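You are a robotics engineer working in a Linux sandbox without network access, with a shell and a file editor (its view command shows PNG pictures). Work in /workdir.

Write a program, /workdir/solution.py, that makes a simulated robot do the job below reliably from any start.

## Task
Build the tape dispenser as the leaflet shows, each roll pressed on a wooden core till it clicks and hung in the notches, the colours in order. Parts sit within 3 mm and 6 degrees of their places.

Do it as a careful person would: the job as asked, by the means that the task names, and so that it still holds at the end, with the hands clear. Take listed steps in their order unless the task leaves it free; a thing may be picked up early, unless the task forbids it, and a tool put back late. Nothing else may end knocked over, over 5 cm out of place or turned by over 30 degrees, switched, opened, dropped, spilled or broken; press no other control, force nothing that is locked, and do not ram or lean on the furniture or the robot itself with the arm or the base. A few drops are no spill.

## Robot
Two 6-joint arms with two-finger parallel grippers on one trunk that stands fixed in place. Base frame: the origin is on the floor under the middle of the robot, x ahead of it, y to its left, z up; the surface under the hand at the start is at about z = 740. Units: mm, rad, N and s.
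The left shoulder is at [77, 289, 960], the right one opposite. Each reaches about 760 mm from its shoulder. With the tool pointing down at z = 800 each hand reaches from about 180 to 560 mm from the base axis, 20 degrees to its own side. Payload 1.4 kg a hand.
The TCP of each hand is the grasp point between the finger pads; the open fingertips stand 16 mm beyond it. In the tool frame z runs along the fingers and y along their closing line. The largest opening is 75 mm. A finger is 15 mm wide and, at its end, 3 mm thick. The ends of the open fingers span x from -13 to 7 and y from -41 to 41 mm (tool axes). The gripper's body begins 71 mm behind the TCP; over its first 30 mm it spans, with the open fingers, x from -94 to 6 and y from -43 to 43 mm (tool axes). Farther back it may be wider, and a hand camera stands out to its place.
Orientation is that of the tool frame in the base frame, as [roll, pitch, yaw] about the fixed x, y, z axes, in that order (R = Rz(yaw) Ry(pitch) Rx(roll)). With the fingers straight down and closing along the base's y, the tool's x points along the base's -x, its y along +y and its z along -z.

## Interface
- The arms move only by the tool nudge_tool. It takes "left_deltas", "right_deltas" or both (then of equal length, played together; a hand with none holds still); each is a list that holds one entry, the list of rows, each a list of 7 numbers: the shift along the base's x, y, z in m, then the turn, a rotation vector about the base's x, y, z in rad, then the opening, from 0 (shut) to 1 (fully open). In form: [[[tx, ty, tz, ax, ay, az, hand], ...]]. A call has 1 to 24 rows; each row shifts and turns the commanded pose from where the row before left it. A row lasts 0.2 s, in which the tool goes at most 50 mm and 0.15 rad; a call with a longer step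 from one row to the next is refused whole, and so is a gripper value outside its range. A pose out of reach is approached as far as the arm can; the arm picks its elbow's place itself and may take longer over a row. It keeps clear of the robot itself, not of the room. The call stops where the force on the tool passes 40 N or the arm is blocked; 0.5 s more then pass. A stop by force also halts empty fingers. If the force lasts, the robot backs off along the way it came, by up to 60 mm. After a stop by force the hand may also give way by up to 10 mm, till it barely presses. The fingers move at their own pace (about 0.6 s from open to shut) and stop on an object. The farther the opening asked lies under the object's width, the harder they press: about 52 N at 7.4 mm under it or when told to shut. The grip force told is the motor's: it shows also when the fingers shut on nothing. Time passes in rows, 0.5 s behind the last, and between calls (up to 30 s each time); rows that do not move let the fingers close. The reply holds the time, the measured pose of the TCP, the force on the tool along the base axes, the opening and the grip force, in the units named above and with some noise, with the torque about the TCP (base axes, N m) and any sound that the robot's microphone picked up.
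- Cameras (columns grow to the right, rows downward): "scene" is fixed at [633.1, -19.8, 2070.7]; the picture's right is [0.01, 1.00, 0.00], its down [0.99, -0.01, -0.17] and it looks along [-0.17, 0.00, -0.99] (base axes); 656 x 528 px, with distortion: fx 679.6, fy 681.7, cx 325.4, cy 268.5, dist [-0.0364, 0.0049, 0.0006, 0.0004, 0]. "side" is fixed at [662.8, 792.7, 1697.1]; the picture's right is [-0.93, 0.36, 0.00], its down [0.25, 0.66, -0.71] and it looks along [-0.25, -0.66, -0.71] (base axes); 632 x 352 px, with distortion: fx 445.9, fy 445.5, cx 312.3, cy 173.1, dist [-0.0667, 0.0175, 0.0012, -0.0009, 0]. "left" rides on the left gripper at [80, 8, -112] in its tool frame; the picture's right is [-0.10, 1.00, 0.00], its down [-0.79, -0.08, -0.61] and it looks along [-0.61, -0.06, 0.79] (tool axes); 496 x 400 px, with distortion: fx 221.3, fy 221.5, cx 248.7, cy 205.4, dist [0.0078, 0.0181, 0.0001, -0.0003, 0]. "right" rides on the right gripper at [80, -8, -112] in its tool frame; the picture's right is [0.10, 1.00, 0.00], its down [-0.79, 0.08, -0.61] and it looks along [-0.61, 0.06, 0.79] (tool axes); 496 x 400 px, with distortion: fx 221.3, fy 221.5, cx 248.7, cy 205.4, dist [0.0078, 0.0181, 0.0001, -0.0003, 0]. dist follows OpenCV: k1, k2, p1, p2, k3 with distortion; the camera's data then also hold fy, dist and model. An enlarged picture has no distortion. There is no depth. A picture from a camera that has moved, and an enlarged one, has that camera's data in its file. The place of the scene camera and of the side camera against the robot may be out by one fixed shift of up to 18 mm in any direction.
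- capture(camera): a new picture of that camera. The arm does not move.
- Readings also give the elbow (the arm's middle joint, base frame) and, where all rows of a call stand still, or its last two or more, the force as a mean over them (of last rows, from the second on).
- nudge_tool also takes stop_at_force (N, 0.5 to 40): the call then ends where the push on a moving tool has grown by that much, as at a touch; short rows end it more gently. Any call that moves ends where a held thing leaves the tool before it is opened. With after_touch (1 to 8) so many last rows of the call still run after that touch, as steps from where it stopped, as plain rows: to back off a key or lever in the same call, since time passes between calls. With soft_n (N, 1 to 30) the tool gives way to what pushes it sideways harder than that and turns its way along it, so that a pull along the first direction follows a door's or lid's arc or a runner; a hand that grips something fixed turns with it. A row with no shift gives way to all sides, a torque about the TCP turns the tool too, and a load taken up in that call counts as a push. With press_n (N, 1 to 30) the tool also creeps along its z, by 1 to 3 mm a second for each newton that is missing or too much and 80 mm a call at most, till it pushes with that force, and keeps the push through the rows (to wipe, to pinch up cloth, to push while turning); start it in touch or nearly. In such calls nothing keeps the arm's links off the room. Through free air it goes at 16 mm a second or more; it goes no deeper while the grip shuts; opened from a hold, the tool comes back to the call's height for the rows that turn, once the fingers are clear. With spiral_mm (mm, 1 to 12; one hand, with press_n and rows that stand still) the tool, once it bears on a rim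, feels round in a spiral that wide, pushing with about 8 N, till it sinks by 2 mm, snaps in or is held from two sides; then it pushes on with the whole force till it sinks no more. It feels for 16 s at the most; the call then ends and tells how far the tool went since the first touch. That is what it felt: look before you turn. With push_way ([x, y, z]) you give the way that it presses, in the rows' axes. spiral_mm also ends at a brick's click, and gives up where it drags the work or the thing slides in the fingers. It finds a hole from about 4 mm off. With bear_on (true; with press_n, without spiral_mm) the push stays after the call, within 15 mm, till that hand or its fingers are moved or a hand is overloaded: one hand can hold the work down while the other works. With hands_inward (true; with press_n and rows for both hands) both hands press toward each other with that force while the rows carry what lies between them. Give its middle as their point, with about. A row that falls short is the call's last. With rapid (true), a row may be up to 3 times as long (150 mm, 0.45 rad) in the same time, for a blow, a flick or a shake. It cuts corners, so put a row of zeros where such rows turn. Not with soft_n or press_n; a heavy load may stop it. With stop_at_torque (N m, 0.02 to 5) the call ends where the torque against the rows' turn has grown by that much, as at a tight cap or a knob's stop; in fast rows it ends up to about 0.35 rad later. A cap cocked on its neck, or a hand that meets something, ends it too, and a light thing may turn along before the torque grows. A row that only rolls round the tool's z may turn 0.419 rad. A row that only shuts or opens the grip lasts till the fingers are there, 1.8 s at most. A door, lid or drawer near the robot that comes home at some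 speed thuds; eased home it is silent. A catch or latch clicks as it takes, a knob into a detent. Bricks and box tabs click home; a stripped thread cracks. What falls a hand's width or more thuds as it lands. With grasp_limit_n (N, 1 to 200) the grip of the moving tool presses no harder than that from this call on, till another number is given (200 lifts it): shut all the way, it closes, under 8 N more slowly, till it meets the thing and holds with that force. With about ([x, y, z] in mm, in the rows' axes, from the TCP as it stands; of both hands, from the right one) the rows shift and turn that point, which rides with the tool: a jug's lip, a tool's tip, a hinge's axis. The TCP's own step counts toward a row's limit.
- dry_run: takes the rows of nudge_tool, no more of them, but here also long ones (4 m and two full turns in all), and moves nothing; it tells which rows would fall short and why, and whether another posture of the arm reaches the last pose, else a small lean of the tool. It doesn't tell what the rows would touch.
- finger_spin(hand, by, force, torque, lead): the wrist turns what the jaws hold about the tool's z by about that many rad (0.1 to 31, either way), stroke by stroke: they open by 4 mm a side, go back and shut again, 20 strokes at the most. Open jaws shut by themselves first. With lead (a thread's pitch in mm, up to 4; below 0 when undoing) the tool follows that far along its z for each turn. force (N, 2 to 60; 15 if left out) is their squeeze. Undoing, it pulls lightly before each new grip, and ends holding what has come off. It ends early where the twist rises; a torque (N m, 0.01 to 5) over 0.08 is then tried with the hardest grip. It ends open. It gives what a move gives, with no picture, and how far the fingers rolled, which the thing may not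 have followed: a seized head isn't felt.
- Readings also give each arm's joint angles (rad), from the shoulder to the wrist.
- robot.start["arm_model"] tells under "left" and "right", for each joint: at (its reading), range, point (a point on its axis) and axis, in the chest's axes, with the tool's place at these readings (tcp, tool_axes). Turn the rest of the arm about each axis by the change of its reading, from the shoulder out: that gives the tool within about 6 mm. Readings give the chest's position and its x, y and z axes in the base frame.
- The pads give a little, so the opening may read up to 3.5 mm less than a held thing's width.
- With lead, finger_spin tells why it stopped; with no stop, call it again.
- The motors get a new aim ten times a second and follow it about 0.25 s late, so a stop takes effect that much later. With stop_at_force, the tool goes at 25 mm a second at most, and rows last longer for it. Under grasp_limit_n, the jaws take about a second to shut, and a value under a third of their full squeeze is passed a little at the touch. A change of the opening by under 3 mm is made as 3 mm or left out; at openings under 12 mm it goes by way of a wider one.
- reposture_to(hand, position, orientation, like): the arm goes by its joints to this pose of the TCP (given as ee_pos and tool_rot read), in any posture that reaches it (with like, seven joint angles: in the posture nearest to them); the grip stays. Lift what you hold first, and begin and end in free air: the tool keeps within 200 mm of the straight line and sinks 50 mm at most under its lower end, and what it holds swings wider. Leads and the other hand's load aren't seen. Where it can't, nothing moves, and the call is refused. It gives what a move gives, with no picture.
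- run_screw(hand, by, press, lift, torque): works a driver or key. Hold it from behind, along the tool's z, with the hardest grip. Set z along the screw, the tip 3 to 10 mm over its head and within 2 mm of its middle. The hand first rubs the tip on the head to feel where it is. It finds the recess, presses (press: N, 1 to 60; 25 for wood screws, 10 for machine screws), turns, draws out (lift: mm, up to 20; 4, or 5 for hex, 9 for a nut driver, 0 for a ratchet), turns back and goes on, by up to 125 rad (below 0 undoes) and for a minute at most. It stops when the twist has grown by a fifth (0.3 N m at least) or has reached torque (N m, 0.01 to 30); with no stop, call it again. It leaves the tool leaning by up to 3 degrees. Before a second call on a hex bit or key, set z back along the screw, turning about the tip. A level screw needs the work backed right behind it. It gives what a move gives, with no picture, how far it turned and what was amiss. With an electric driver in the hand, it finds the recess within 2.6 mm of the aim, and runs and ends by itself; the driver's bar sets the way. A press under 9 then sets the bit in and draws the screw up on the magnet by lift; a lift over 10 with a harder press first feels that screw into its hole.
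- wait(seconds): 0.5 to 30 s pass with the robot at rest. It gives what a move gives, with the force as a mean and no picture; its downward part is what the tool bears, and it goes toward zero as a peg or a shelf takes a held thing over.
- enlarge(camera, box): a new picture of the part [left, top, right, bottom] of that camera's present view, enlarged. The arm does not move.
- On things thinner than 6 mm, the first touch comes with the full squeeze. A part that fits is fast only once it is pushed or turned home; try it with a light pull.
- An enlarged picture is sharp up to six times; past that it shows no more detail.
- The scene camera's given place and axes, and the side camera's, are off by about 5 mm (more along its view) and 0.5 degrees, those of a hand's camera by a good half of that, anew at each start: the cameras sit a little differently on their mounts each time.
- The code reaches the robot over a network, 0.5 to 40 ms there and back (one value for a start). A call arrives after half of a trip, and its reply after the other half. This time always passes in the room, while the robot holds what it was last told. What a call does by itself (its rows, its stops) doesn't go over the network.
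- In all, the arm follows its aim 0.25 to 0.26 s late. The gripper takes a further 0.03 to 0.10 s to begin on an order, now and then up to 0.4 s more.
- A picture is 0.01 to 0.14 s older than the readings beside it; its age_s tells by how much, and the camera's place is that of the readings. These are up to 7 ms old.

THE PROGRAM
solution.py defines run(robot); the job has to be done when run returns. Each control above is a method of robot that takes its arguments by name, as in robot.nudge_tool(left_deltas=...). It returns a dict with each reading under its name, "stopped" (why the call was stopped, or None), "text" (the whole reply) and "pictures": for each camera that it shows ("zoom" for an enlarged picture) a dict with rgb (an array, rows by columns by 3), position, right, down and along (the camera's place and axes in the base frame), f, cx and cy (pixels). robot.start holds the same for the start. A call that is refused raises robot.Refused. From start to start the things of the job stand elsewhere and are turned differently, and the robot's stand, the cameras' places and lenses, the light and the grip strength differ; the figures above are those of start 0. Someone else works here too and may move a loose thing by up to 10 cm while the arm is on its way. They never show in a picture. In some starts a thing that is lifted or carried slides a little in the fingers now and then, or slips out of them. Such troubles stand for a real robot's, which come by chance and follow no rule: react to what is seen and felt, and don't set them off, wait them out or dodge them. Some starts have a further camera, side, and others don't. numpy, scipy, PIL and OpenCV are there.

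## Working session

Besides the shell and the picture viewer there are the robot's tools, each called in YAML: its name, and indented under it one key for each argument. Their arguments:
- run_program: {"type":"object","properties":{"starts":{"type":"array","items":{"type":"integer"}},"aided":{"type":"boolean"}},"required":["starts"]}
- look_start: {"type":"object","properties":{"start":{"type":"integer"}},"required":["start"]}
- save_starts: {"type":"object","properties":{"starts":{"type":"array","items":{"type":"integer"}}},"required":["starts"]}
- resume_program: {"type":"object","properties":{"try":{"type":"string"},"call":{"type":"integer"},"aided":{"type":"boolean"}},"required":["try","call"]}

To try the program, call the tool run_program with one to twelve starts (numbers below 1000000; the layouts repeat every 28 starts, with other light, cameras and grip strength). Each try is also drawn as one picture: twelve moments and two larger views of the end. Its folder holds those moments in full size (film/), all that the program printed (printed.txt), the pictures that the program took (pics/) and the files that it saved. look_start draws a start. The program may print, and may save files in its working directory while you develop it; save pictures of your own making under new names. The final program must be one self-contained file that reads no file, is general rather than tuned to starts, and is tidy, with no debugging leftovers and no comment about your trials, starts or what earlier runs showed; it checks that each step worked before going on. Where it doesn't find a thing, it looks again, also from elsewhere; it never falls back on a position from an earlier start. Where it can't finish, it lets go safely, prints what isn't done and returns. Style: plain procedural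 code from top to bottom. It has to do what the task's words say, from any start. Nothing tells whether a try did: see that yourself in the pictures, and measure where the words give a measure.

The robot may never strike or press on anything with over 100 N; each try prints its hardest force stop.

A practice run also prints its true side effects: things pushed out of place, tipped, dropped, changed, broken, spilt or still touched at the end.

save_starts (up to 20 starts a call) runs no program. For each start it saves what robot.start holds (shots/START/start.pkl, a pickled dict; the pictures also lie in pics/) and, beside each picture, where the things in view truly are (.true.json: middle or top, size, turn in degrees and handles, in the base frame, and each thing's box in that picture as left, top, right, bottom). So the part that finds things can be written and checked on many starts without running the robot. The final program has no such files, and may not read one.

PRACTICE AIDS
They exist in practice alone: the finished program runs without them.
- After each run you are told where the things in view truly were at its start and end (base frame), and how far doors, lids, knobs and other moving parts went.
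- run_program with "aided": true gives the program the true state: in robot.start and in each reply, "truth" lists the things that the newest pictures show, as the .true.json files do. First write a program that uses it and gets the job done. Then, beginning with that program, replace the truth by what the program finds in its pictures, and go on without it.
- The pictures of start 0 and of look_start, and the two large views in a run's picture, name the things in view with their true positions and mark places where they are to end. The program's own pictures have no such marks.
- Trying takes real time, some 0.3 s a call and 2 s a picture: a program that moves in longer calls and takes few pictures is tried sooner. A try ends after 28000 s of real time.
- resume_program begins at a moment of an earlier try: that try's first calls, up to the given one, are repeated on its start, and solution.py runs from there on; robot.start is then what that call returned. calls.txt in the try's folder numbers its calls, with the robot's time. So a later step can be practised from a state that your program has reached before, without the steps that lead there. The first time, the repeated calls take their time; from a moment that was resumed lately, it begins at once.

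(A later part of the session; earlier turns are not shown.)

```bash
cd /workdir && cat src/h_job.py src/g_hands.py
```

```text
# ---------------------------------------------------------------- the job

EASY = 9.0


def confirm(arm, thing, seat):
    """Looks whether a part that was let go sits where it should."""
    picture = look_at(arm, thing, seat)
    track(arm, seat, picture)
    wanted = thing.pose
    track(arm, thing, picture)
    middle = shift(*thing.shape.middle)
    x = gap(thing.pose @ middle, wanted @ middle)
    if np.linalg.norm(x[:3]) > 2.8 or np.linalg.norm(x[3:]) > 0.09:
        raise Trouble(f'the {thing.name} does not sit in the {seat.name}')


def frame_parts():
    """The cheeks and the rail, in the order of building, each with its goal in the base."""
    cheeks = [(cheek, new_goal(job.base, shift(slot, 0, SLOT_FLOOR), BASE_TOP - SLOT_FLOOR)) for cheek, slot in zip(job.cheeks, SLOTS)]
    return cheeks[::-1] + [(job.rail, new_goal(job.base, shift(0, RAIL_SLOT, SLOT_FLOOR + RAIL_SEAT), 42 - RAIL_SEAT))]


def hung(x, height, side, aside=0.0):
    """The pose in the base's frame of a roll with its axis that high in the notches; side says where its flange is."""
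    return shift(x, NOTCH, SLOT_FLOOR + height) @ pose(ry(side * np.pi / 2)) @ shift(z=aside - CORE_MIDDLE)


def hanging_goals(x):
    return [new_goal(job.base, hung(x, height, side, 0.65), 76 - height, 0.1 * (height - 46))
            for height in (46, 48, 50, 52) for side in (1, -1)]


def effort(where):
    """How awkward the building would be with the base at that pose; infinite if the hands cannot do it."""
    kept, total = [(thing, thing.pose) for thing in job.things], 0.0
    job.base.pose, spool = where, new_thing('roll', SPOOLS['red'], np.eye(4))
    for part, goal in frame_parts():
        total += plan_pick(part, [goal])[0] if np.isfinite(total) else 0
        part.pose = where @ goal.pose
    for x in (SLOTS[0] + 14.5, SLOTS[-1] - 14.5):
        total += min(plan_placing(arm, spool, grip, hanging_goals(x))[0] for arm in job.arms for grip in spool.shape.grips[-2:])
    for thing, old in kept:
        thing.pose = old
    return total


def base_goals(yaws):
    """Free places for the base at these turns, the best first."""
    footprint, goals = block(np.linspace(-75, 75, 21), np.linspace(-50.5, 50.5, 15), [8]), []
    for x, y, yaw in itertools.product(range(200, 440, 15), range(45, 190, 15), yaws):
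        room = min(distance(thing, apply(flat(x, y, yaw), footprint)).min() for thing in others(job.base))
        if room > 6:
            goals.append(new_goal(job.mat, flat(x, y, yaw), 0, np.hypot(x - 313, y - 140) / 60 + abs(yaw) + 20 / min(room, 25)))
    return sorted(goals, key=lambda goal: goal.cost)


def place_base():
    """Turns the base to face the robot, and shifts it as little as need be, if the hands cannot build it where it lies."""
    base = job.base
    for _ in range(4):
        if not holder_of(base) and effort(base.pose) < EASY:
            return
        goals = base_goals(np.radians(np.arange(-45, 46, 15)))[:12]
        for goal in goals:
            goal.cost += effort(goal.pose)
        if not holder_of(base) and not plan_pick(base, goals)[1]:
            goals = base_goals(yaw_of(base.pose) * np.array([0.3, 0.5, 0.7]))[:60]
        arm, goal = fetch(base, goals)
        set_down(arm, goal)
        track(arm, base, look_at(arm, base))


def fit_part(part, goal):
    """Sets a cheek into its slot, or the rail into the cheeks."""
    arm, goal = fetch(part, [goal])
    seat_in(arm, goal, (0.6, 0.8, 0.011))
    let_go(arm, job.base, goal.pose)
    confirm(arm, part, job.base)


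def hole_of(core):
    """The jig's hole in which a core stands, or None."""
    place = apply(inverse(job.jig.pose), core.pose[:3, 3])
    return next((hole for hole in HOLES if np.linalg.norm(place - (*hole, JIG_TOP - CORE_PIN)) < 3), None)


def roll_goal(hole):
    return new_goal(job.jig, shift(*hole, JIG_TOP - CORE_PIN + ROLL_SEAT), 16.5)


def stand_core(roll):
    """Sees to it that a core stands in the jig, in a hole to which the roll can be brought. Returns that core."""
    standing = [core for core in job.cores if hole_of(core)]
    if standing:
        return min(standing, key=lambda core: plan_pick(roll, [roll_goal(hole_of(core))])[0])
    goals = [new_goal(job.jig, shift(*hole, JIG_TOP - CORE_PIN), CORE_PIN, min(plan_pick(roll, [roll_goal(hole)])[0], 5))
             for hole in HOLES if min(distance(core, apply(job.jig.pose, ring(22, 22, *hole))).min() for core in job.cores) > 4]
    core = min(job.cores, key=lambda core: plan_pick(core, goals)[0] if not holder_of(core) else 0)
    arm, goal = fetch(core, goals)
    seat_in(arm, goal, (0.6, 0.6, 1))
    let_go(arm, job.jig, goal.pose)
    confirm(arm, core, job.jig)
    return core


def press_roll(roll, colour):
    core = stand_core(roll)
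    arm, goal = fetch(roll, [roll_goal(apply(inverse(job.jig.pose), core.pose[:3, 3])[:2])])
    seat_in(arm, goal, (0.8, 0.8, 1), 5)
    for force in (15, 25, 32, 40, 46):
        if 'snap' in arm.heard or 'click' in arm.heard:
            break
        bear_down(arm, goal, force)
    set_opening(arm, 0)
    job.things, job.cores = ([thing for thing in things if thing is not core] for things in (job.things, job.cores))
    roll.shape, arm.in_hand = SPOOLS[colour], arm.in_hand @ shift(z=-ROLL_SEAT)
    arm.grip = SimpleNamespace(**{**vars(arm.grip), 'tool': shift(z=ROLL_SEAT) @ arm.grip.tool})
    draw_back(arm, (0, 0, HOVER))
    check_hold(arm, look_at(arm, roll), True)


def hang_roll(roll, x):
    arm, goal = fetch(roll, hanging_goals(x))
    seat_in(arm, goal, (0.6, 1.2, 0.02), 0)
    let_go(arm, job.base, hung(x, NOTCH_SEAT, np.sign(goal.pose[0, 2])))
    confirm(arm, roll, job.base)


def persist(step, *arguments):
    """Does a step; after a mishap, what is lost is looked for and the step is begun again."""
    for attempt in range(4):
        try:
            if any(thing.lost for thing in job.things):
                search(look_from_above())
            return step(*arguments)
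        except Trouble as trouble:
            print('mishap:', trouble)
    raise Trouble('gave up')


def build():
    persist(place_base)
    for part, goal in frame_parts():
        persist(fit_part, part, goal)
    for roll, colour, x in zip(job.rolls, TAPES, SLOTS + 14.5):
        persist(press_roll, roll, colour)
        persist(hang_roll, roll, x)
    for arm in job.arms:
        park(arm)


def run(robot):
    job.robot = robot
    add_grips()
    try:
        find_everything(robot.start)
        build()
    except Trouble as trouble:
        print('not done:', trouble)
# ---------------------------------------------------------------- taking, handing over and setting down

# How far, and by what angles, a pose may be off: the camera's without the grid, a held part's in the tool's axes.
UNGUIDED = np.array([1.5, 1.5, 1.5, 0.006, 0.006, 0.006])
IN_FINGERS = np.array([1.3, 0.15, 1.6, 0.002, 0.016, 0.002])
SLID = np.array([6.0, 0.15, 6.0, 0.002, 0.15, 0.002])


def look_at(arm, *things, loaded=False):
    return sight(arm, np.concatenate([apply(thing.pose, thing.shape.corners) for thing in things]), loaded)


def play_of(thing):
    """How far a resting thing may be from where it was last seen, along and about its own level axes."""
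    if thing is job.jig:
        return ON_TABLE * 0.7
    if thing.on is not None and thing.name in ('cheek', 'rail'):
        return np.array([1.2, 1.0, 0.2, 0.003, 0.01, 0.012])
    if abs(thing.pose[2, :3]).max() < 0.99:
        return np.array([2.5, 2.5, 0.8, 0.05, 0.05, 0.001])
    return ON_TABLE * (2.5, 2.5, 2, 2, 2, 2.5 if len(thing.shape.turns) == 1 else 0.01)


def track(arm, thing, picture):
    """Fits a resting thing to a picture of the arm's camera; without the grid it also serves as the landmark."""
    frame = flat(*apply(thing.pose, thing.shape.middle)[:2], yaw_of(thing.pose), thing.pose[2, 3])
    shake = UNGUIDED * (not picture.support)
    for scale, needed in ((1, 0.45), (5, 0.58)):
        play = play_of(thing) * (scale, scale, 1, 1, 1, scale)
        found = fit(thing, [picture], np.hypot(play, shake), frame)
        if found.score > needed:
            where = frame @ twist(np.eye(4), found.x * play ** 2 / (play ** 2 + shake ** 2)) @ inverse(frame) @ thing.pose
            picture.pose = where @ inverse(found.pose) @ picture.pose
            take_bearing(arm, picture)
            return move_thing(thing, where)
    thing.lost = True
    raise Trouble(f'the {thing.name} is not where it was')


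def pinched(arm):
    """The held thing's pose in the tool's frame, squared up between the fingers."""
    off = arm.in_hand @ arm.grip.tool
    return pose(ry(np.arctan2(off[0, 2], off[2, 2])), off[:3, 3] * (1, 0, 1)) @ inverse(arm.grip.tool)


def check_grip(arm):
    if abs(arm.width - arm.grip.width + 1) > 1.2 + 0.06 * arm.grip.width:
        thing, arm.held = arm.held, None
        thing.lost = True
        raise Trouble(f'the {thing.name} is not in the {arm.name} hand')


def check_hold(arm, picture, fresh=False, margin=0.17):
    """Makes sure that the thing is still in the hand, and measures how it sits there if it is fresh or has slid.

    It counts as slid where another pose fits the picture better by the margin.
    """
    check_grip(arm)
    arm.held.pose = picture.tool @ pinched(arm)
    kept, slid = (fit(arm.held, [picture], doubt, picture.tool) for doubt in (IN_FINGERS, SLID))
    if slid.score > kept.score + margin:
        arm.held.pose = slid.pose
    elif fresh:
        arm.held.pose = kept.pose
    arm.in_hand = inverse(picture.tool) @ arm.held.pose


def close_on(arm, thing, grip):
    before = tool_now(arm)
    set_opening(arm, 0)
    arm.held, arm.grip, arm.in_hand, thing.on = thing, grip, inverse(before) @ thing.pose, None
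    arm.in_hand = pinched(arm)
    check_grip(arm)


def draw_back(arm, way):
    """Moves the tool along a straight line, as far of it as the arm reaches."""
    for share in (1, 0.7, 0.4):
        goal = shift(*share * np.asarray(way)) @ tool_now(arm)
        if links_for(arm, goal, -0.02) is not None:
            return glide(arm, goal, 8)


def pick(arm, thing, grip, spin):
    """Takes up a resting thing."""
    def above(height):
        tool = thing.pose @ grip.tool
        return shift(*height * upward(tool)) @ tool

    thing.pose = thing.pose @ spin
    park(partner(arm))
    set_opening(arm, grip.opening)
    travel(arm, links_for(arm, above(HOVER)))
    planned = thing.pose
    track(arm, thing, look_at(arm, thing))
    if np.linalg.norm(gap(thing.pose, planned)[:3]) > 6:
        raise Trouble(f'the {thing.name} has moved')
    glide(arm, above(32))
    track(arm, thing, look_at(arm, thing))
    settle(arm, above(26), (0, 0, FINGERTIP), (2.5, 1.2, 9))
    glide(arm, above(0), 6)
    try:
        settle(arm, above(0), (0, 0, FINGERTIP), (1.4, 1.0, 1.4))
        if np.linalg.norm(gap(tool_now(arm), above(0))[:3]) > 4.5:
            raise Trouble(f'the fingers do not get round the {thing.name}')
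        close_on(arm, thing, grip)
    except Trouble:
        set_opening(arm, grip.opening)
        draw_back(arm, HOVER * upward(tool_now(arm)))
        raise
    draw_back(arm, (0, 0, HOVER))
    check_hold(arm, look_at(arm, thing), True)


def hand_over(giver, goals):
    """Passes the held thing to the other hand, in a grip that suits the goals."""
    thing, taker = giver.held, partner(giver)
    for grip, spin in second_grips(giver, goals)[:12]:
        cost, giver_links, taker_links = plan_meeting(giver, giver.in_hand @ spin @ grip.tool, grip.opening)
        if np.isfinite(cost):
            break
    else:
        raise Trouble(f'the {thing.name} cannot be handed over')
    giver.in_hand = giver.in_hand @ spin
    giver.grip = SimpleNamespace(**{**vars(giver.grip), 'tool': inverse(spin) @ giver.grip.tool})
    park(taker)
    travel(giver, giver_links)
    check_hold(giver, sight(giver))
    set_opening(taker, grip.opening)
    travel(taker, taker_links)
    for back in (28, 14, 0):
        thing.pose = tool_now(giver) @ giver.in_hand
        picture = look_at(taker, thing)
        found = fit(thing, [picture], (1.5, 1.5, 1.5, 0.015, 0.015, 0.015), thing.pose @ shift(*thing.shape.middle))
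        if found.score < 0.4:
            draw_back(taker, -HOVER * tool_now(taker)[:3, 2])
            raise Trouble(f'the {taker.name} hand does not see the {thing.name}')
        thing.pose = found.pose
        glide(taker, thing.pose @ grip.tool @ shift(z=-back), 6)
    settle(taker, thing.pose @ grip.tool, (0, 0, FINGERTIP), (1.2, 0.8, 1.2))
    try:
        close_on(taker, thing, grip)
    except Trouble:
        thing.lost = False
        set_opening(taker, grip.opening)
        draw_back(taker, -HOVER * tool_now(taker)[:3, 2])
        raise
    giver.held = None
    set_opening(giver, giver.grip.opening)
    draw_back(giver, -HOVER * tool_now(giver)[:3, 2])
    park(giver)
    check_hold(taker, look_at(taker, thing), True)


def holder_of(thing):
    return next((arm for arm in job.arms if arm.held is thing), None)


def fetch(thing, goals):
    """Gets the thing into a hand that can bring it to one of the goals. Returns that arm and that goal."""
    for _ in range(5):
        arm = holder_of(thing)
        if arm:
            actual = SimpleNamespace(tool=inverse(pinched(arm)), release=arm.grip.release)
            goal = plan_placing(arm, thing, actual, goals, strict=False)[1]
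            if goal:
                return arm, goal
            hand_over(arm, goals)
        else:
            plan = plan_pick(thing, goals)
            plan = plan if plan[1] else plan_pick(thing, [])
            if not plan[1]:
                raise Trouble(f'no hand can take the {thing.name}')
            pick(plan[1], thing, *plan[2:])
    raise Trouble(f'no grip on the {thing.name} will do')


def tool_for(arm, goal, height):
    return shift(z=height) @ goal.seat.pose @ goal.pose @ inverse(arm.in_hand)


def offset(arm, goal):
    """How far the held thing's middle is from the goal, and how it is turned, in the seat's axes."""
    middle = shift(*arm.held.shape.middle)
    return gap(inverse(goal.seat.pose) @ tool_now(arm) @ arm.in_hand @ middle, goal.pose @ middle)


def line_up(arm, goal, tolerance, margin):
    """Brings the held thing just over its seat, within the tolerance along x and y and about z."""
    links = links_for(arm, tool_for(arm, goal, max(HOVER, goal.entry + 20)), -0.02)
    park(partner(arm))
    travel(arm, links if links is not None else links_for(arm, tool_for(arm, goal, goal.entry + 20), -0.1))

    def miss():
        return np.abs(offset(arm, goal)[[0, 1, 5]] / tolerance).max()

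    for look in range(8):
        picture = look_at(arm, arm.held, goal.seat)
        check_hold(arm, picture, False, margin)
        track(arm, goal.seat, picture)
        if look > 1 and miss() < 1 + 0.1 * (look - 2):
            return
        for attempt in range(4 if look else 0):
            if offset(arm, goal)[2] < goal.entry + 5:
                glide(arm, tool_for(arm, goal, goal.entry + 9))
            glide(arm, tool_for(arm, goal, goal.entry + 2.5))
            if miss() < 0.9:
                break
        if not look:
            glide(arm, tool_for(arm, goal, goal.entry + 12))


def bear_down(arm, goal, force, height=0.0):
    """Leads the held thing down to a height over its goal and presses on it. Returns how high it then is."""
    path = straight_path(arm, tool_for(arm, goal, height), 2.5)
    tool, joints, axes = arm_chain(arm, path[-1])
    torque = jacobian(joints, axes, apply(tool @ arm.in_hand, arm.held.shape.middle))[2] * -force / 1000
    follow(arm, path + path[-1:] * 6, False, np.outer(np.r_[np.zeros(len(path)), 0.25, 0.5, 0.75, 1, 1, 1], torque))
    return offset(arm, goal)[2]


def seat_in(arm, goal, tolerance, force=3.0):
    """Sets the held thing into its seat; where it catches, it is lifted and tried a little to the side.

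    An arm that bears on an edge slips outward, so it aims short.
    """
    short = (apply(inverse(goal.seat.pose), arm.shoulder[:3, 3]) - goal.pose[:3, 3])[:2]
    short /= np.linalg.norm(short)
    for attempt, aside in enumerate(((0, 0), short, (1.2, 0), (-1.2, 0), (0, 1.4), (0, -2.4), (0, 3))):
        trial = new_goal(goal.seat, shift(*(short * (force > 0) + aside)) @ goal.pose, goal.entry)
        line_up(arm, trial, tolerance, 0.17 if attempt < 4 else 0.06)
        if bear_down(arm, trial, force) < max(2.0, goal.entry / 3):
            return
        draw_back(arm, (0, 0, goal.entry + 15 - offset(arm, goal)[2]))
    raise Trouble(f'the {arm.held.name} does not go into the {goal.seat.name}')


def let_go(arm, seat, where):
    """Releases the held thing, which comes to rest at that pose in the seat's frame, and lifts the hand."""
    thing, arm.held = arm.held, None
    set_opening(arm, arm.grip.release)
    thing.pose, thing.on = seat.pose @ where, seat
    draw_back(arm, HOVER * upward(tool_now(arm)))


def set_down(arm, goal):
    """Puts the held thing on the mat."""
    park(partner(arm))
    travel(arm, links_for(arm, tool_for(arm, goal, HOVER), -0.03))
    check_hold(arm, look_at(arm, arm.held))
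    glide(arm, tool_for(arm, goal, 6))
    bear_down(arm, goal, 2)
    let_go(arm, job.mat, level(arm.held.pose))
```

```bash
cd /workdir && cat src/e_find.py src/f_plan.py
```

```text
# ---------------------------------------------------------------- where everything is

def level(where, z=0.0):
    return flat(*where[:2, 3], yaw_of(where), z)


def move_thing(thing, where):
    """Gives a thing a new pose; what stands in it goes along."""
    for other in job.things:
        if other.on is thing:
            other.pose = where @ inverse(thing.pose) @ other.pose
    thing.pose = where


def add_thing(name, shape, where=None, on=None):
    """Enters a thing; without a pose, as one that has yet to be found."""
    job.things.append(new_thing(name, shape, np.eye(4) if where is None else where, on))
    job.things[-1].lost = where is None
    return job.things[-1]


def add_room(bench, tiles):
    """Enters the bench beside the work area, and the leaflet that stands along the mat's far edge, before a wall."""
    job.trunk.pose = inverse(bench)
    slope = np.array([(x, y, z) for x in (0, 1500) for y, z in ((-15, 0), (130, 263), (190, 0))], float)
    beside = [block((35, 500), (-315, 0), (0, 32)), block((120, 500), (-315, 0), (0, 70)), slope + (112, 0, 0)]
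    add_thing('next bench', make_shape(beside), shift(*MAT_HIGH))
    guesses = [flat(x, MAT_HIGH[1] - y, yaw) for x in range(150, 510, 10) for y in (0, 10) for yaw in (-0.025, 0.025)]
    leaflet = add_thing('leaflet', LEAFLET, max(guesses, key=lambda guess: evidence(LEAFLET, guess, tiles, 6)[0]))
    leaflet.pose = fit(leaflet, tiles, (6, 6, 0.3, 0.01, 0.001, 0.02)).pose
    add_thing('wall', make_shape([block((-500, 1500), (190, 300), (0, 800))]), shift(y=leaflet.pose[1, 3]))


def behind_arms(tiles):
    """Notes in pictures of the scene camera where the arms stand."""
    for tile in tiles:
        tile.hand = [solid for arm in job.arms for solid in arm_solids(arm)]
    return tiles


def look_from_above():
    """Enlarged pictures by the scene camera, with both arms out of its way."""
    for arm in job.arms:
        park(arm)
    return behind_arms(scene_tiles())


def is_free(shape, where, roughly=False):
    """Whether a shape can stand there without cutting into what is known; roughly tries only its heart."""
    heart = apply(where, shape.middle + 0.4 * (shape.skin - shape.middle)) * (1, 1, 0) + (0, 0, 6)
    inner = heart if roughly else np.r_[heart, apply(where, shape.skin)]
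    return room_for(inner, np.zeros(len(inner)), others(job.jig) if shape is CORE else others()) > -3


def resting_poses(shape, spot):
    """The ways in which a shape may lie at a level pose, each with how far a fit may move it from there."""
    if shape is not CORE:
        return [(spot, ON_TABLE * (6, 6, 1, 1, 1, 5 if shape is BASE else 1))]
    for hole in apply(job.jig.pose, [(*hole, JIG_TOP - CORE_PIN) for hole in HOLES]):
        if np.linalg.norm(hole[:2] - spot[:2, 3]) < 14:
            return [(shift(*hole), ON_TABLE * 1.5)]
    leaning = [(spot @ pose(rz(way) @ rx(0.48), (0, 0, 16)) @ shift(z=-CORE_MIDDLE), (4, 4, 1, 0.15, 0.15, 0.001))
               for way in np.arange(8) * np.pi / 4]
    return [(spot, ON_TABLE * 4)] + leaning


def fit_resting(shape, spot, pictures):
    """The best fit of a shape that lies loose near a level pose, judged by those pictures that show it best."""
    fits = []
    for guess, doubt in resting_poses(shape, spot):
        fits.append(fit(new_thing('', shape, guess), pictures, doubt, shift(*apply(guess, shape.middle))))
        each = [evidence(shape, fits[-1].pose, [picture], blockers=others()) for picture in pictures]
        found, expected = np.cumsum(sorted(each, key=lambda pair: -pair[0] / (pair[1] + 5)), axis=0).T
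        fits[-1].score = (found / (expected + 25)).max() - 0.06 * (guess[2, 2] < 0.99)
        if not 0.3 < max(found.score for found in fits) < 0.8:
            break
    return max(fits, key=lambda found: found.score)


def find_loose(things, pictures):
    """Looks for lost things of one shape in the pictures and enters those found. Returns the doubtful sightings."""
    shape, fits = things[0].shape, []
    yaws = np.radians(np.arange(0, 360, 5)) if shape is BASE else [0.0]
    for spot, match in candidates(shape, pictures, yaws):
        if len(fits) < 2 * len(things) + 4 and is_free(shape, spot, True):
            fits.append(fit_resting(shape, spot, pictures))
            fits[-1].merit = fits[-1].score + 0.3 * match
    fits.sort(key=lambda found: -found.merit)
    for thing in things:
        found = next((found for found in fits if found.score > 0.55 and found.merit > 0.7 and is_free(shape, found.pose)), None)
        if found:
            move_thing(thing, found.pose)
            thing.lost = False
    doubtful = [found for found in fits if found.score > 0.4 and is_free(shape, found.pose)]
    return [apply(found.pose, shape.corners) for found in doubtful] if any(thing.lost for thing in things) else []


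def shown_well(picture, spots):
    sharpness = picture.f / np.linalg.norm(spots - picture.pose[:3, 3], axis=1)
    return in_view(picture, spots, others()) & (sharpness > 0.6) & (sample(picture.rgb, project(picture, spots)).max(1) > 30)


def viewpoint(spots, rng):
    """The free arm, and the angles of its links, with which a hand's camera takes in most of the spots."""
    best = (0, None, None)
    for arm in [arm for arm in job.arms if not arm.held] * 150:
        spot = spots[rng.integers(len(spots))]
        outward = np.arctan2(*(spot - arm.shoulder[:3, 3])[1::-1])
        place = spot + rz(outward) @ rng.uniform((-170, -60, 90), (40, 60, 170))
        tool = pose(pointing(outward + rng.uniform(-1, 1), rng.uniform(-0.5, 0.5)), place)
        links = links_for(arm, tool, 0.08)
        if links is not None:
            arm.lens.pose, arm.lens.hand = tool @ arm.eye, hand_solids(tool, FULL_OPENING)
            near = spots[np.linalg.norm(spots - arm.lens.pose[:3, 3], axis=1) < 340]
            count = in_view(arm.lens, near, others()).sum()
            if count > best[0] and clearance(arm, links, FULL_OPENING, others()) > 35:
                best = count, arm, links
    return best[1:]


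def find_lost(pictures):
    """Looks for all lost things in the pictures. Returns the doubtful sightings."""
    lost = [thing for thing in job.things if thing.lost]
    return [points for shape in {id(thing.shape): thing.shape for thing in lost}.values()
            for points in find_loose([thing for thing in lost if thing.shape is shape], pictures)]


def search(pictures):
    """Finds the lost things in the pictures; else the hands look at doubtful sightings and where little is shown."""
    rng, pictures, examined = np.random.default_rng(job.searches), list(pictures), [np.full(3, np.inf)]
    job.searches += 1
    spots = plane_points(AREA_LOW + 30, AREA_HIGH - 20, 20, 5).reshape(-1, 3)
    spots = spots[np.min([distance(thing, spots) for thing in others()], axis=0) > 12]
    looks = sum(shown_well(picture, spots) * 1.0 for picture in pictures)
    for _ in range(10):
        doubtful = [points for points in find_lost(pictures) if np.linalg.norm(examined - points.mean(0), axis=1).min() > 20]
        if not any(thing.lost for thing in job.things):
            return
        for points in doubtful[:1] + [None] * 2:
            dark = (looks <= np.percentile(looks, 12)) & (points is None)
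            arm, links = viewpoint(spots[dark] if points is None else points, rng)
            if arm:
                park(partner(arm))
                set_opening(arm, FULL_OPENING)
                travel(arm, links)
                pictures.append(sight(arm, points))
                looks = looks + shown_well(pictures[-1], spots)
            looks = looks + 0.3 * dark
        examined += [points.mean(0) for points in doubtful[:1]]
    raise Trouble('not found: ' + ', '.join(thing.name for thing in job.things if thing.lost))


def find_everything(start):
    """Sets up the frame of the mat, calibrates the arms, and finds the fixtures and the parts."""
    job.trunk, job.mat = add_thing('trunk', TRUNK, shift(z=-TABLE_HEIGHT)), new_thing('mat', None, np.eye(4))
    job.arms = [new_arm(name, start) for name in ('left', 'right')]
    for arm in job.arms:
        reset_aim(arm)
        park(arm)
    job.scene = photograph('scene')
    find_mat(job.scene)
    tiles = scene_tiles()
    refine_scene(tiles)
    bench = bench_frame(job.scene)
    for arm in job.arms:
        arm.shoulder = arm.first_shoulder = inverse(bench) @ shift(z=TABLE_HEIGHT) @ arm.shoulder
    add_room(bench, behind_arms(tiles))
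    job.jig, job.base = add_thing('jig', JIG), add_thing('base', BASE)
    rack, holder = add_thing('rack', FULL_RACK), add_thing('holder', FULL_HOLDER)
    find_lost(tiles)
    pictures = tiles + survey(job.arms[0]) + survey(job.arms[1])
    left, right = (arm.shoulder[:3, 3] for arm in job.arms)
    job.trunk.pose = flat(*(left + right)[:2] / 2, np.arctan2(*(left - right)[1::-1]) - np.pi / 2, -TABLE_HEIGHT) @ shift(-60)
    job.rolls = [add_thing(f'{colour} roll', ROLLS[colour]) for colour in TAPES]
    job.cores = [add_thing('core', CORE) for _ in TAPES]
    search(pictures)
    rack.shape, holder.shape = RACK, HOLDER
    job.cheeks = [add_thing('cheek', CHEEK, level(rack.pose) @ shift(x, 0, FLOOR), rack) for x in RACK_SLOTS]
    job.rail = add_thing('rail', RAIL, level(holder.pose) @ shift(z=FLOOR), holder)


# ---------------------------------------------------------------- choosing hands and grips

HOVER, FINGERTIP = 50.0, 16.0
TILTS = np.radians(np.r_[-40:40:10, 40:61:5])
SPINS = [flat(0, 0, angle) for angle in np.radians(np.arange(0, 360, 10))]


def new_grip(axes, point, width, cost, spare=14.0, beyond=FINGERTIP):
    """The tool's pose in a part's frame: the point lies that far beyond the TCP, the fingers open by spare."""
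    return SimpleNamespace(tool=pose(axes, np.array(point) - beyond * axes[:, 2]), width=width, cost=cost,
                           opening=width + spare, release=width + min(spare, 10))


def cheek_grips():
    """By its faces from above, or, when it lies flat, by its edges."""
    grips = [new_grip(pointing(way * np.pi / 2, tilt), (0, u, v), 10, cost + 0.5 * (tilt - 0.2) ** 2, beyond=0)
             for u, v, cost in ((0, 40, 0), (-25, 32, 0.4), (26, 40, 0.4)) for way in (1, -1) for tilt in TILTS]
    return grips + [new_grip(ry(side * np.pi / 2) @ pointing(way * np.pi / 2, tilt), (side * (6 * abs(tilt) - 3), u, v / 2), v, 3 + tilt ** 2)
                    for u, v in ((-33, 42), (22, 53)) for side in (1, -1) for way in (1, -1) for tilt in TILTS[1:8:2]]


def rail_grips():
    """By its top edge between two cheeks, or, when it lies flat, by its edges."""
    grips = [new_grip(pointing(yaw, tilt), (x, 0, v), 3, (x / 60) ** 2 + 0.1 * (v - 12) + tilt ** 2)
             for x in SLOTS[:4] + 14.5 for v in (12, 15) for yaw in (0, np.pi) for tilt in TILTS]
    return grips + [new_grip(rx(side * np.pi / 2) @ pointing(yaw, 0), (x, side * 0.9, 11), 22, 3)
                    for x in SLOTS[:4] + 14.5 for side in (1, -1) for yaw in (0, np.pi)]


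def core_grips():
    """By its body, from above the flange, or from any side when it has fallen."""
    grips = [new_grip(pointing(0, tilt), (0, 0, 9.5 + 6 * abs(np.sin(tilt))), 30.6, 0.5 * tilt ** 2, 20) for tilt in TILTS]
    return grips + [new_grip(pointing(0, tilt), (0, 0, 15), 30.6, 2, 20, 9) for tilt in np.radians((-110, -90, -70, 75, 90))]


def rim_grips(low):
    """By the rim of a roll whose lower face lies at low."""
    return [new_grip(pointing(0, tilt), (0, 0, low + 3 + 6 * abs(np.sin(tilt))), 48, tilt ** 2, 18) for tilt in TILTS]


def face_grips(middle, width, clear, cost):
    """By the two faces of something round, with the fingertips that far from its axis."""
    return [new_grip(rx(side * np.pi / 2) @ pointing(0), (0, -side * clear, middle), width, cost, 16) for side in (1, -1)]


def base_grips():
    """By two ribs, with the fingertips in the slots beside them."""
    return [new_grip(pointing(way * np.pi / 2, tilt), (0, y, 9.8 + 5.5 * abs(tilt)), 45.4, (y / 30) ** 2 + tilt ** 2, 8.6)
            for y in (-20, 0, 20) for way in (1, -1) for tilt in TILTS[1:9]]


def add_grips():
    """Gives each shape its grips and the turns under which it looks the same."""
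    over = shift(z=7.5) @ pose(rx(np.pi)) @ shift(z=-7.5)
    for shapes, grips, turns in (([BASE], base_grips(), [np.eye(4)]), ([CHEEK], cheek_grips(), [np.eye(4)]),
                                 ([RAIL], rail_grips(), [np.eye(4)]), ([CORE], core_grips(), SPINS),
                                 (ROLLS.values(), rim_grips(0) + face_grips(7.5, 15, 12, 3), SPINS + [over @ spin for spin in SPINS]),
                                 (SPOOLS.values(), rim_grips(ROLL_SEAT) + face_grips(CORE_MIDDLE, 18, 8.5, 0), SPINS)):
        for shape in shapes:
            shape.grips, shape.turns = grips, turns


def new_goal(seat, where, entry, cost=0.0):
    """A pose in the frame of a seat; on its way down a part first meets the seat entry above that pose."""
    return SimpleNamespace(seat=seat, pose=where, entry=entry, cost=cost)


def upward(tool):
    """The way up along which the open fingers slide off a part."""
    way = np.array([0, 0, 1.0]) - tool[2, 1] * tool[:3, 1] - 0.01 * tool[:3, 2]
    return way / np.linalg.norm(way)


def strain(arm, links):
    return 8 * max(0.35 - leeway(arm, links), 0) ** 2 + 0.03 * links[5] ** 2


def best_pose(arm, options, opening, things, bound=np.inf, strict=True):
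    """Of (cost, tool pose, tag) the cheapest that the arm reaches with room to spare, as (cost, tag)."""
    reached, best = [], (np.inf, None)
    for cost, tool, tag in options:
        links = links_for(arm, tool, 0.05 * strict) if cost < bound and tool[2, 2] < 0.2 else None
        if links is not None:
            reached.append((cost + strain(arm, links), links, tool, tag))
    for cost, links, tool, tag in sorted(reached, key=lambda option: option[0]):
        if cost >= min(bound, best[0]):
            break
        above = links_for(arm, shift(*HOVER * upward(tool)) @ tool, 0.05 * strict - 0.03)
        room = -9 if above is None else clearance(arm, links, opening, things) + 2 * (not strict)
        room_above = clearance(arm, above, opening, things) if room > 0.4 else -9
        if room_above > 2 * strict:
            cost += 0.5 * max(1 - room / 6, 0) ** 2 + max(1 - room_above / 20, 0) ** 2
            eye = apply(tool, arm.eye[:3, 3]) + HOVER * upward(tool)
            cost += 3 * hides(job.trunk, apply(tool, ring(15, FINGERTIP, sides=6)), eye).mean()
            best = min(best, (cost, tag), key=lambda option: option[0])
    return best


def plan_grasp(arm, thing, grip, bound=np.inf):
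    """The cost of taking a resting thing with that grip, and the turn of the thing's frame that goes with it."""
    options = [(0, thing.pose @ spin @ grip.tool, spin) for spin in thing.shape.turns]
    return best_pose(arm, options, grip.opening, others(), bound)


def plan_placing(arm, thing, grip, goals, bound=np.inf, strict=True):
    """The cost of bringing a thing held with that grip to the best of the goals, and that goal."""
    options = [(goal.cost, goal.seat.pose @ goal.pose @ spin @ grip.tool, new_goal(goal.seat, goal.pose @ spin, goal.entry))
               for goal in goals for spin in thing.shape.turns]
    return best_pose(arm, options, grip.release, others(thing), bound, strict)


def plan_pick(thing, goals):
    """The best (cost, arm, grip, turn) for taking a thing; with goals, such that the same grip brings it there."""
    best = (np.inf, None, None, None)
    for grip, arm in itertools.product(sorted(thing.shape.grips, key=lambda grip: grip.cost), job.arms):
        cost, spin = plan_grasp(arm, thing, grip, best[0] - grip.cost)
        if spin is not None and goals:
            cost += plan_placing(arm, thing, grip, goals, best[0] - grip.cost - cost)[0]
        if cost + grip.cost < best[0]:
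            best = cost + grip.cost, arm, grip, spin
    return best


def hands_apart(first, second):
    """The least gap between two hands on one part, each given as (tool pose, opening), while either draws back."""
    least = np.inf
    for (tool, opening), (other, other_opening) in ((first, second), (second, first)):
        balls = hand_balls(opening)
        solids = hand_solids(other, other_opening) + [new_thing('camera', EYE_MOUNT, other)]
        for back in (0, 15, 35):
            points = apply(tool @ shift(z=-back), balls[:, :3])
            least = min(least, *((distance(solid, points) - balls[:, 3]).min() for solid in solids))
    return least


def second_grips(giver, goals):
    """Grips with which the other hand can take a held thing, the most useful first, each with its turn."""
    thing, taker, found = giver.held, partner(giver), []
    first = (inverse(giver.in_hand), giver.grip.release)
    costs = [[grip.cost + plan_placing(arm, thing, grip, goals)[0] for grip in thing.shape.grips] for arm in (taker, giver)]
    last = thing.shape.grips[int(np.argmin(costs[1]))]
    for grip, cost in zip(thing.shape.grips, costs[0]):
        if np.isinf(cost) and np.isinf(min(costs[0])) and np.isfinite(min(costs[1])):
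            room = max(hands_apart((grip.tool, grip.release), (spin @ last.tool, last.opening)) for spin in thing.shape.turns[::4])
            cost = grip.cost + 10 / room if room > 3 else np.inf
        for spin in thing.shape.turns[::2] * bool(np.isfinite(cost)):
            room = hands_apart(first, (spin @ grip.tool, grip.opening))
            if room > 2:
                found.append((cost + 10 / min(room, 15), grip, spin))
    return [option[1:] for option in sorted(found, key=lambda option: option[0])]


def plan_meeting(giver, taker_tool, opening):
    """The best (cost, giver's links, taker's links) for a hand-over low above the mat; taker_tool is in the giver's."""
    taker, rng, reached = partner(giver), np.random.default_rng(0), []
    turns = Rotation.random(5000, random_state=0).as_matrix()
    for axes in turns[(turns[:, 2, 2] < 0.1) & ((turns @ taker_tool[:3, 2])[:, 2] < 0.1)]:
        tool = pose(axes, rng.uniform((200, 20, 90), (560, 150, 200)))
        pair = [links_for(giver, tool, 0.15)]
        if pair[0] is not None:
            pair += [links_for(taker, tool @ taker_tool, 0.15), links_for(giver, tool @ shift(z=-HOVER), 0.1),
                     links_for(taker, tool @ taker_tool @ shift(z=-HOVER), 0.1)]
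        if all(links is not None for links in pair):
            over_base = np.linalg.norm(tool[:2, 3] - job.base.pose[:2, 3]) < 110
            reached.append((strain(giver, pair[0]) + strain(taker, pair[1]) + tool[2, 3] / 200 + over_base, pair))
    things = others(giver.held)
    for cost, pair in sorted(reached, key=lambda option: option[0]):
        if min(clearance(arm, links, FULL_OPENING, things) for arm, links in zip((giver, taker) * 2, pair)) > 25 \
                and clearance(taker, pair[1], opening, arm_solids(giver, pair[0])[3:]) > 15:
            return cost, pair[0], pair[3]
    return np.inf, None, None
```

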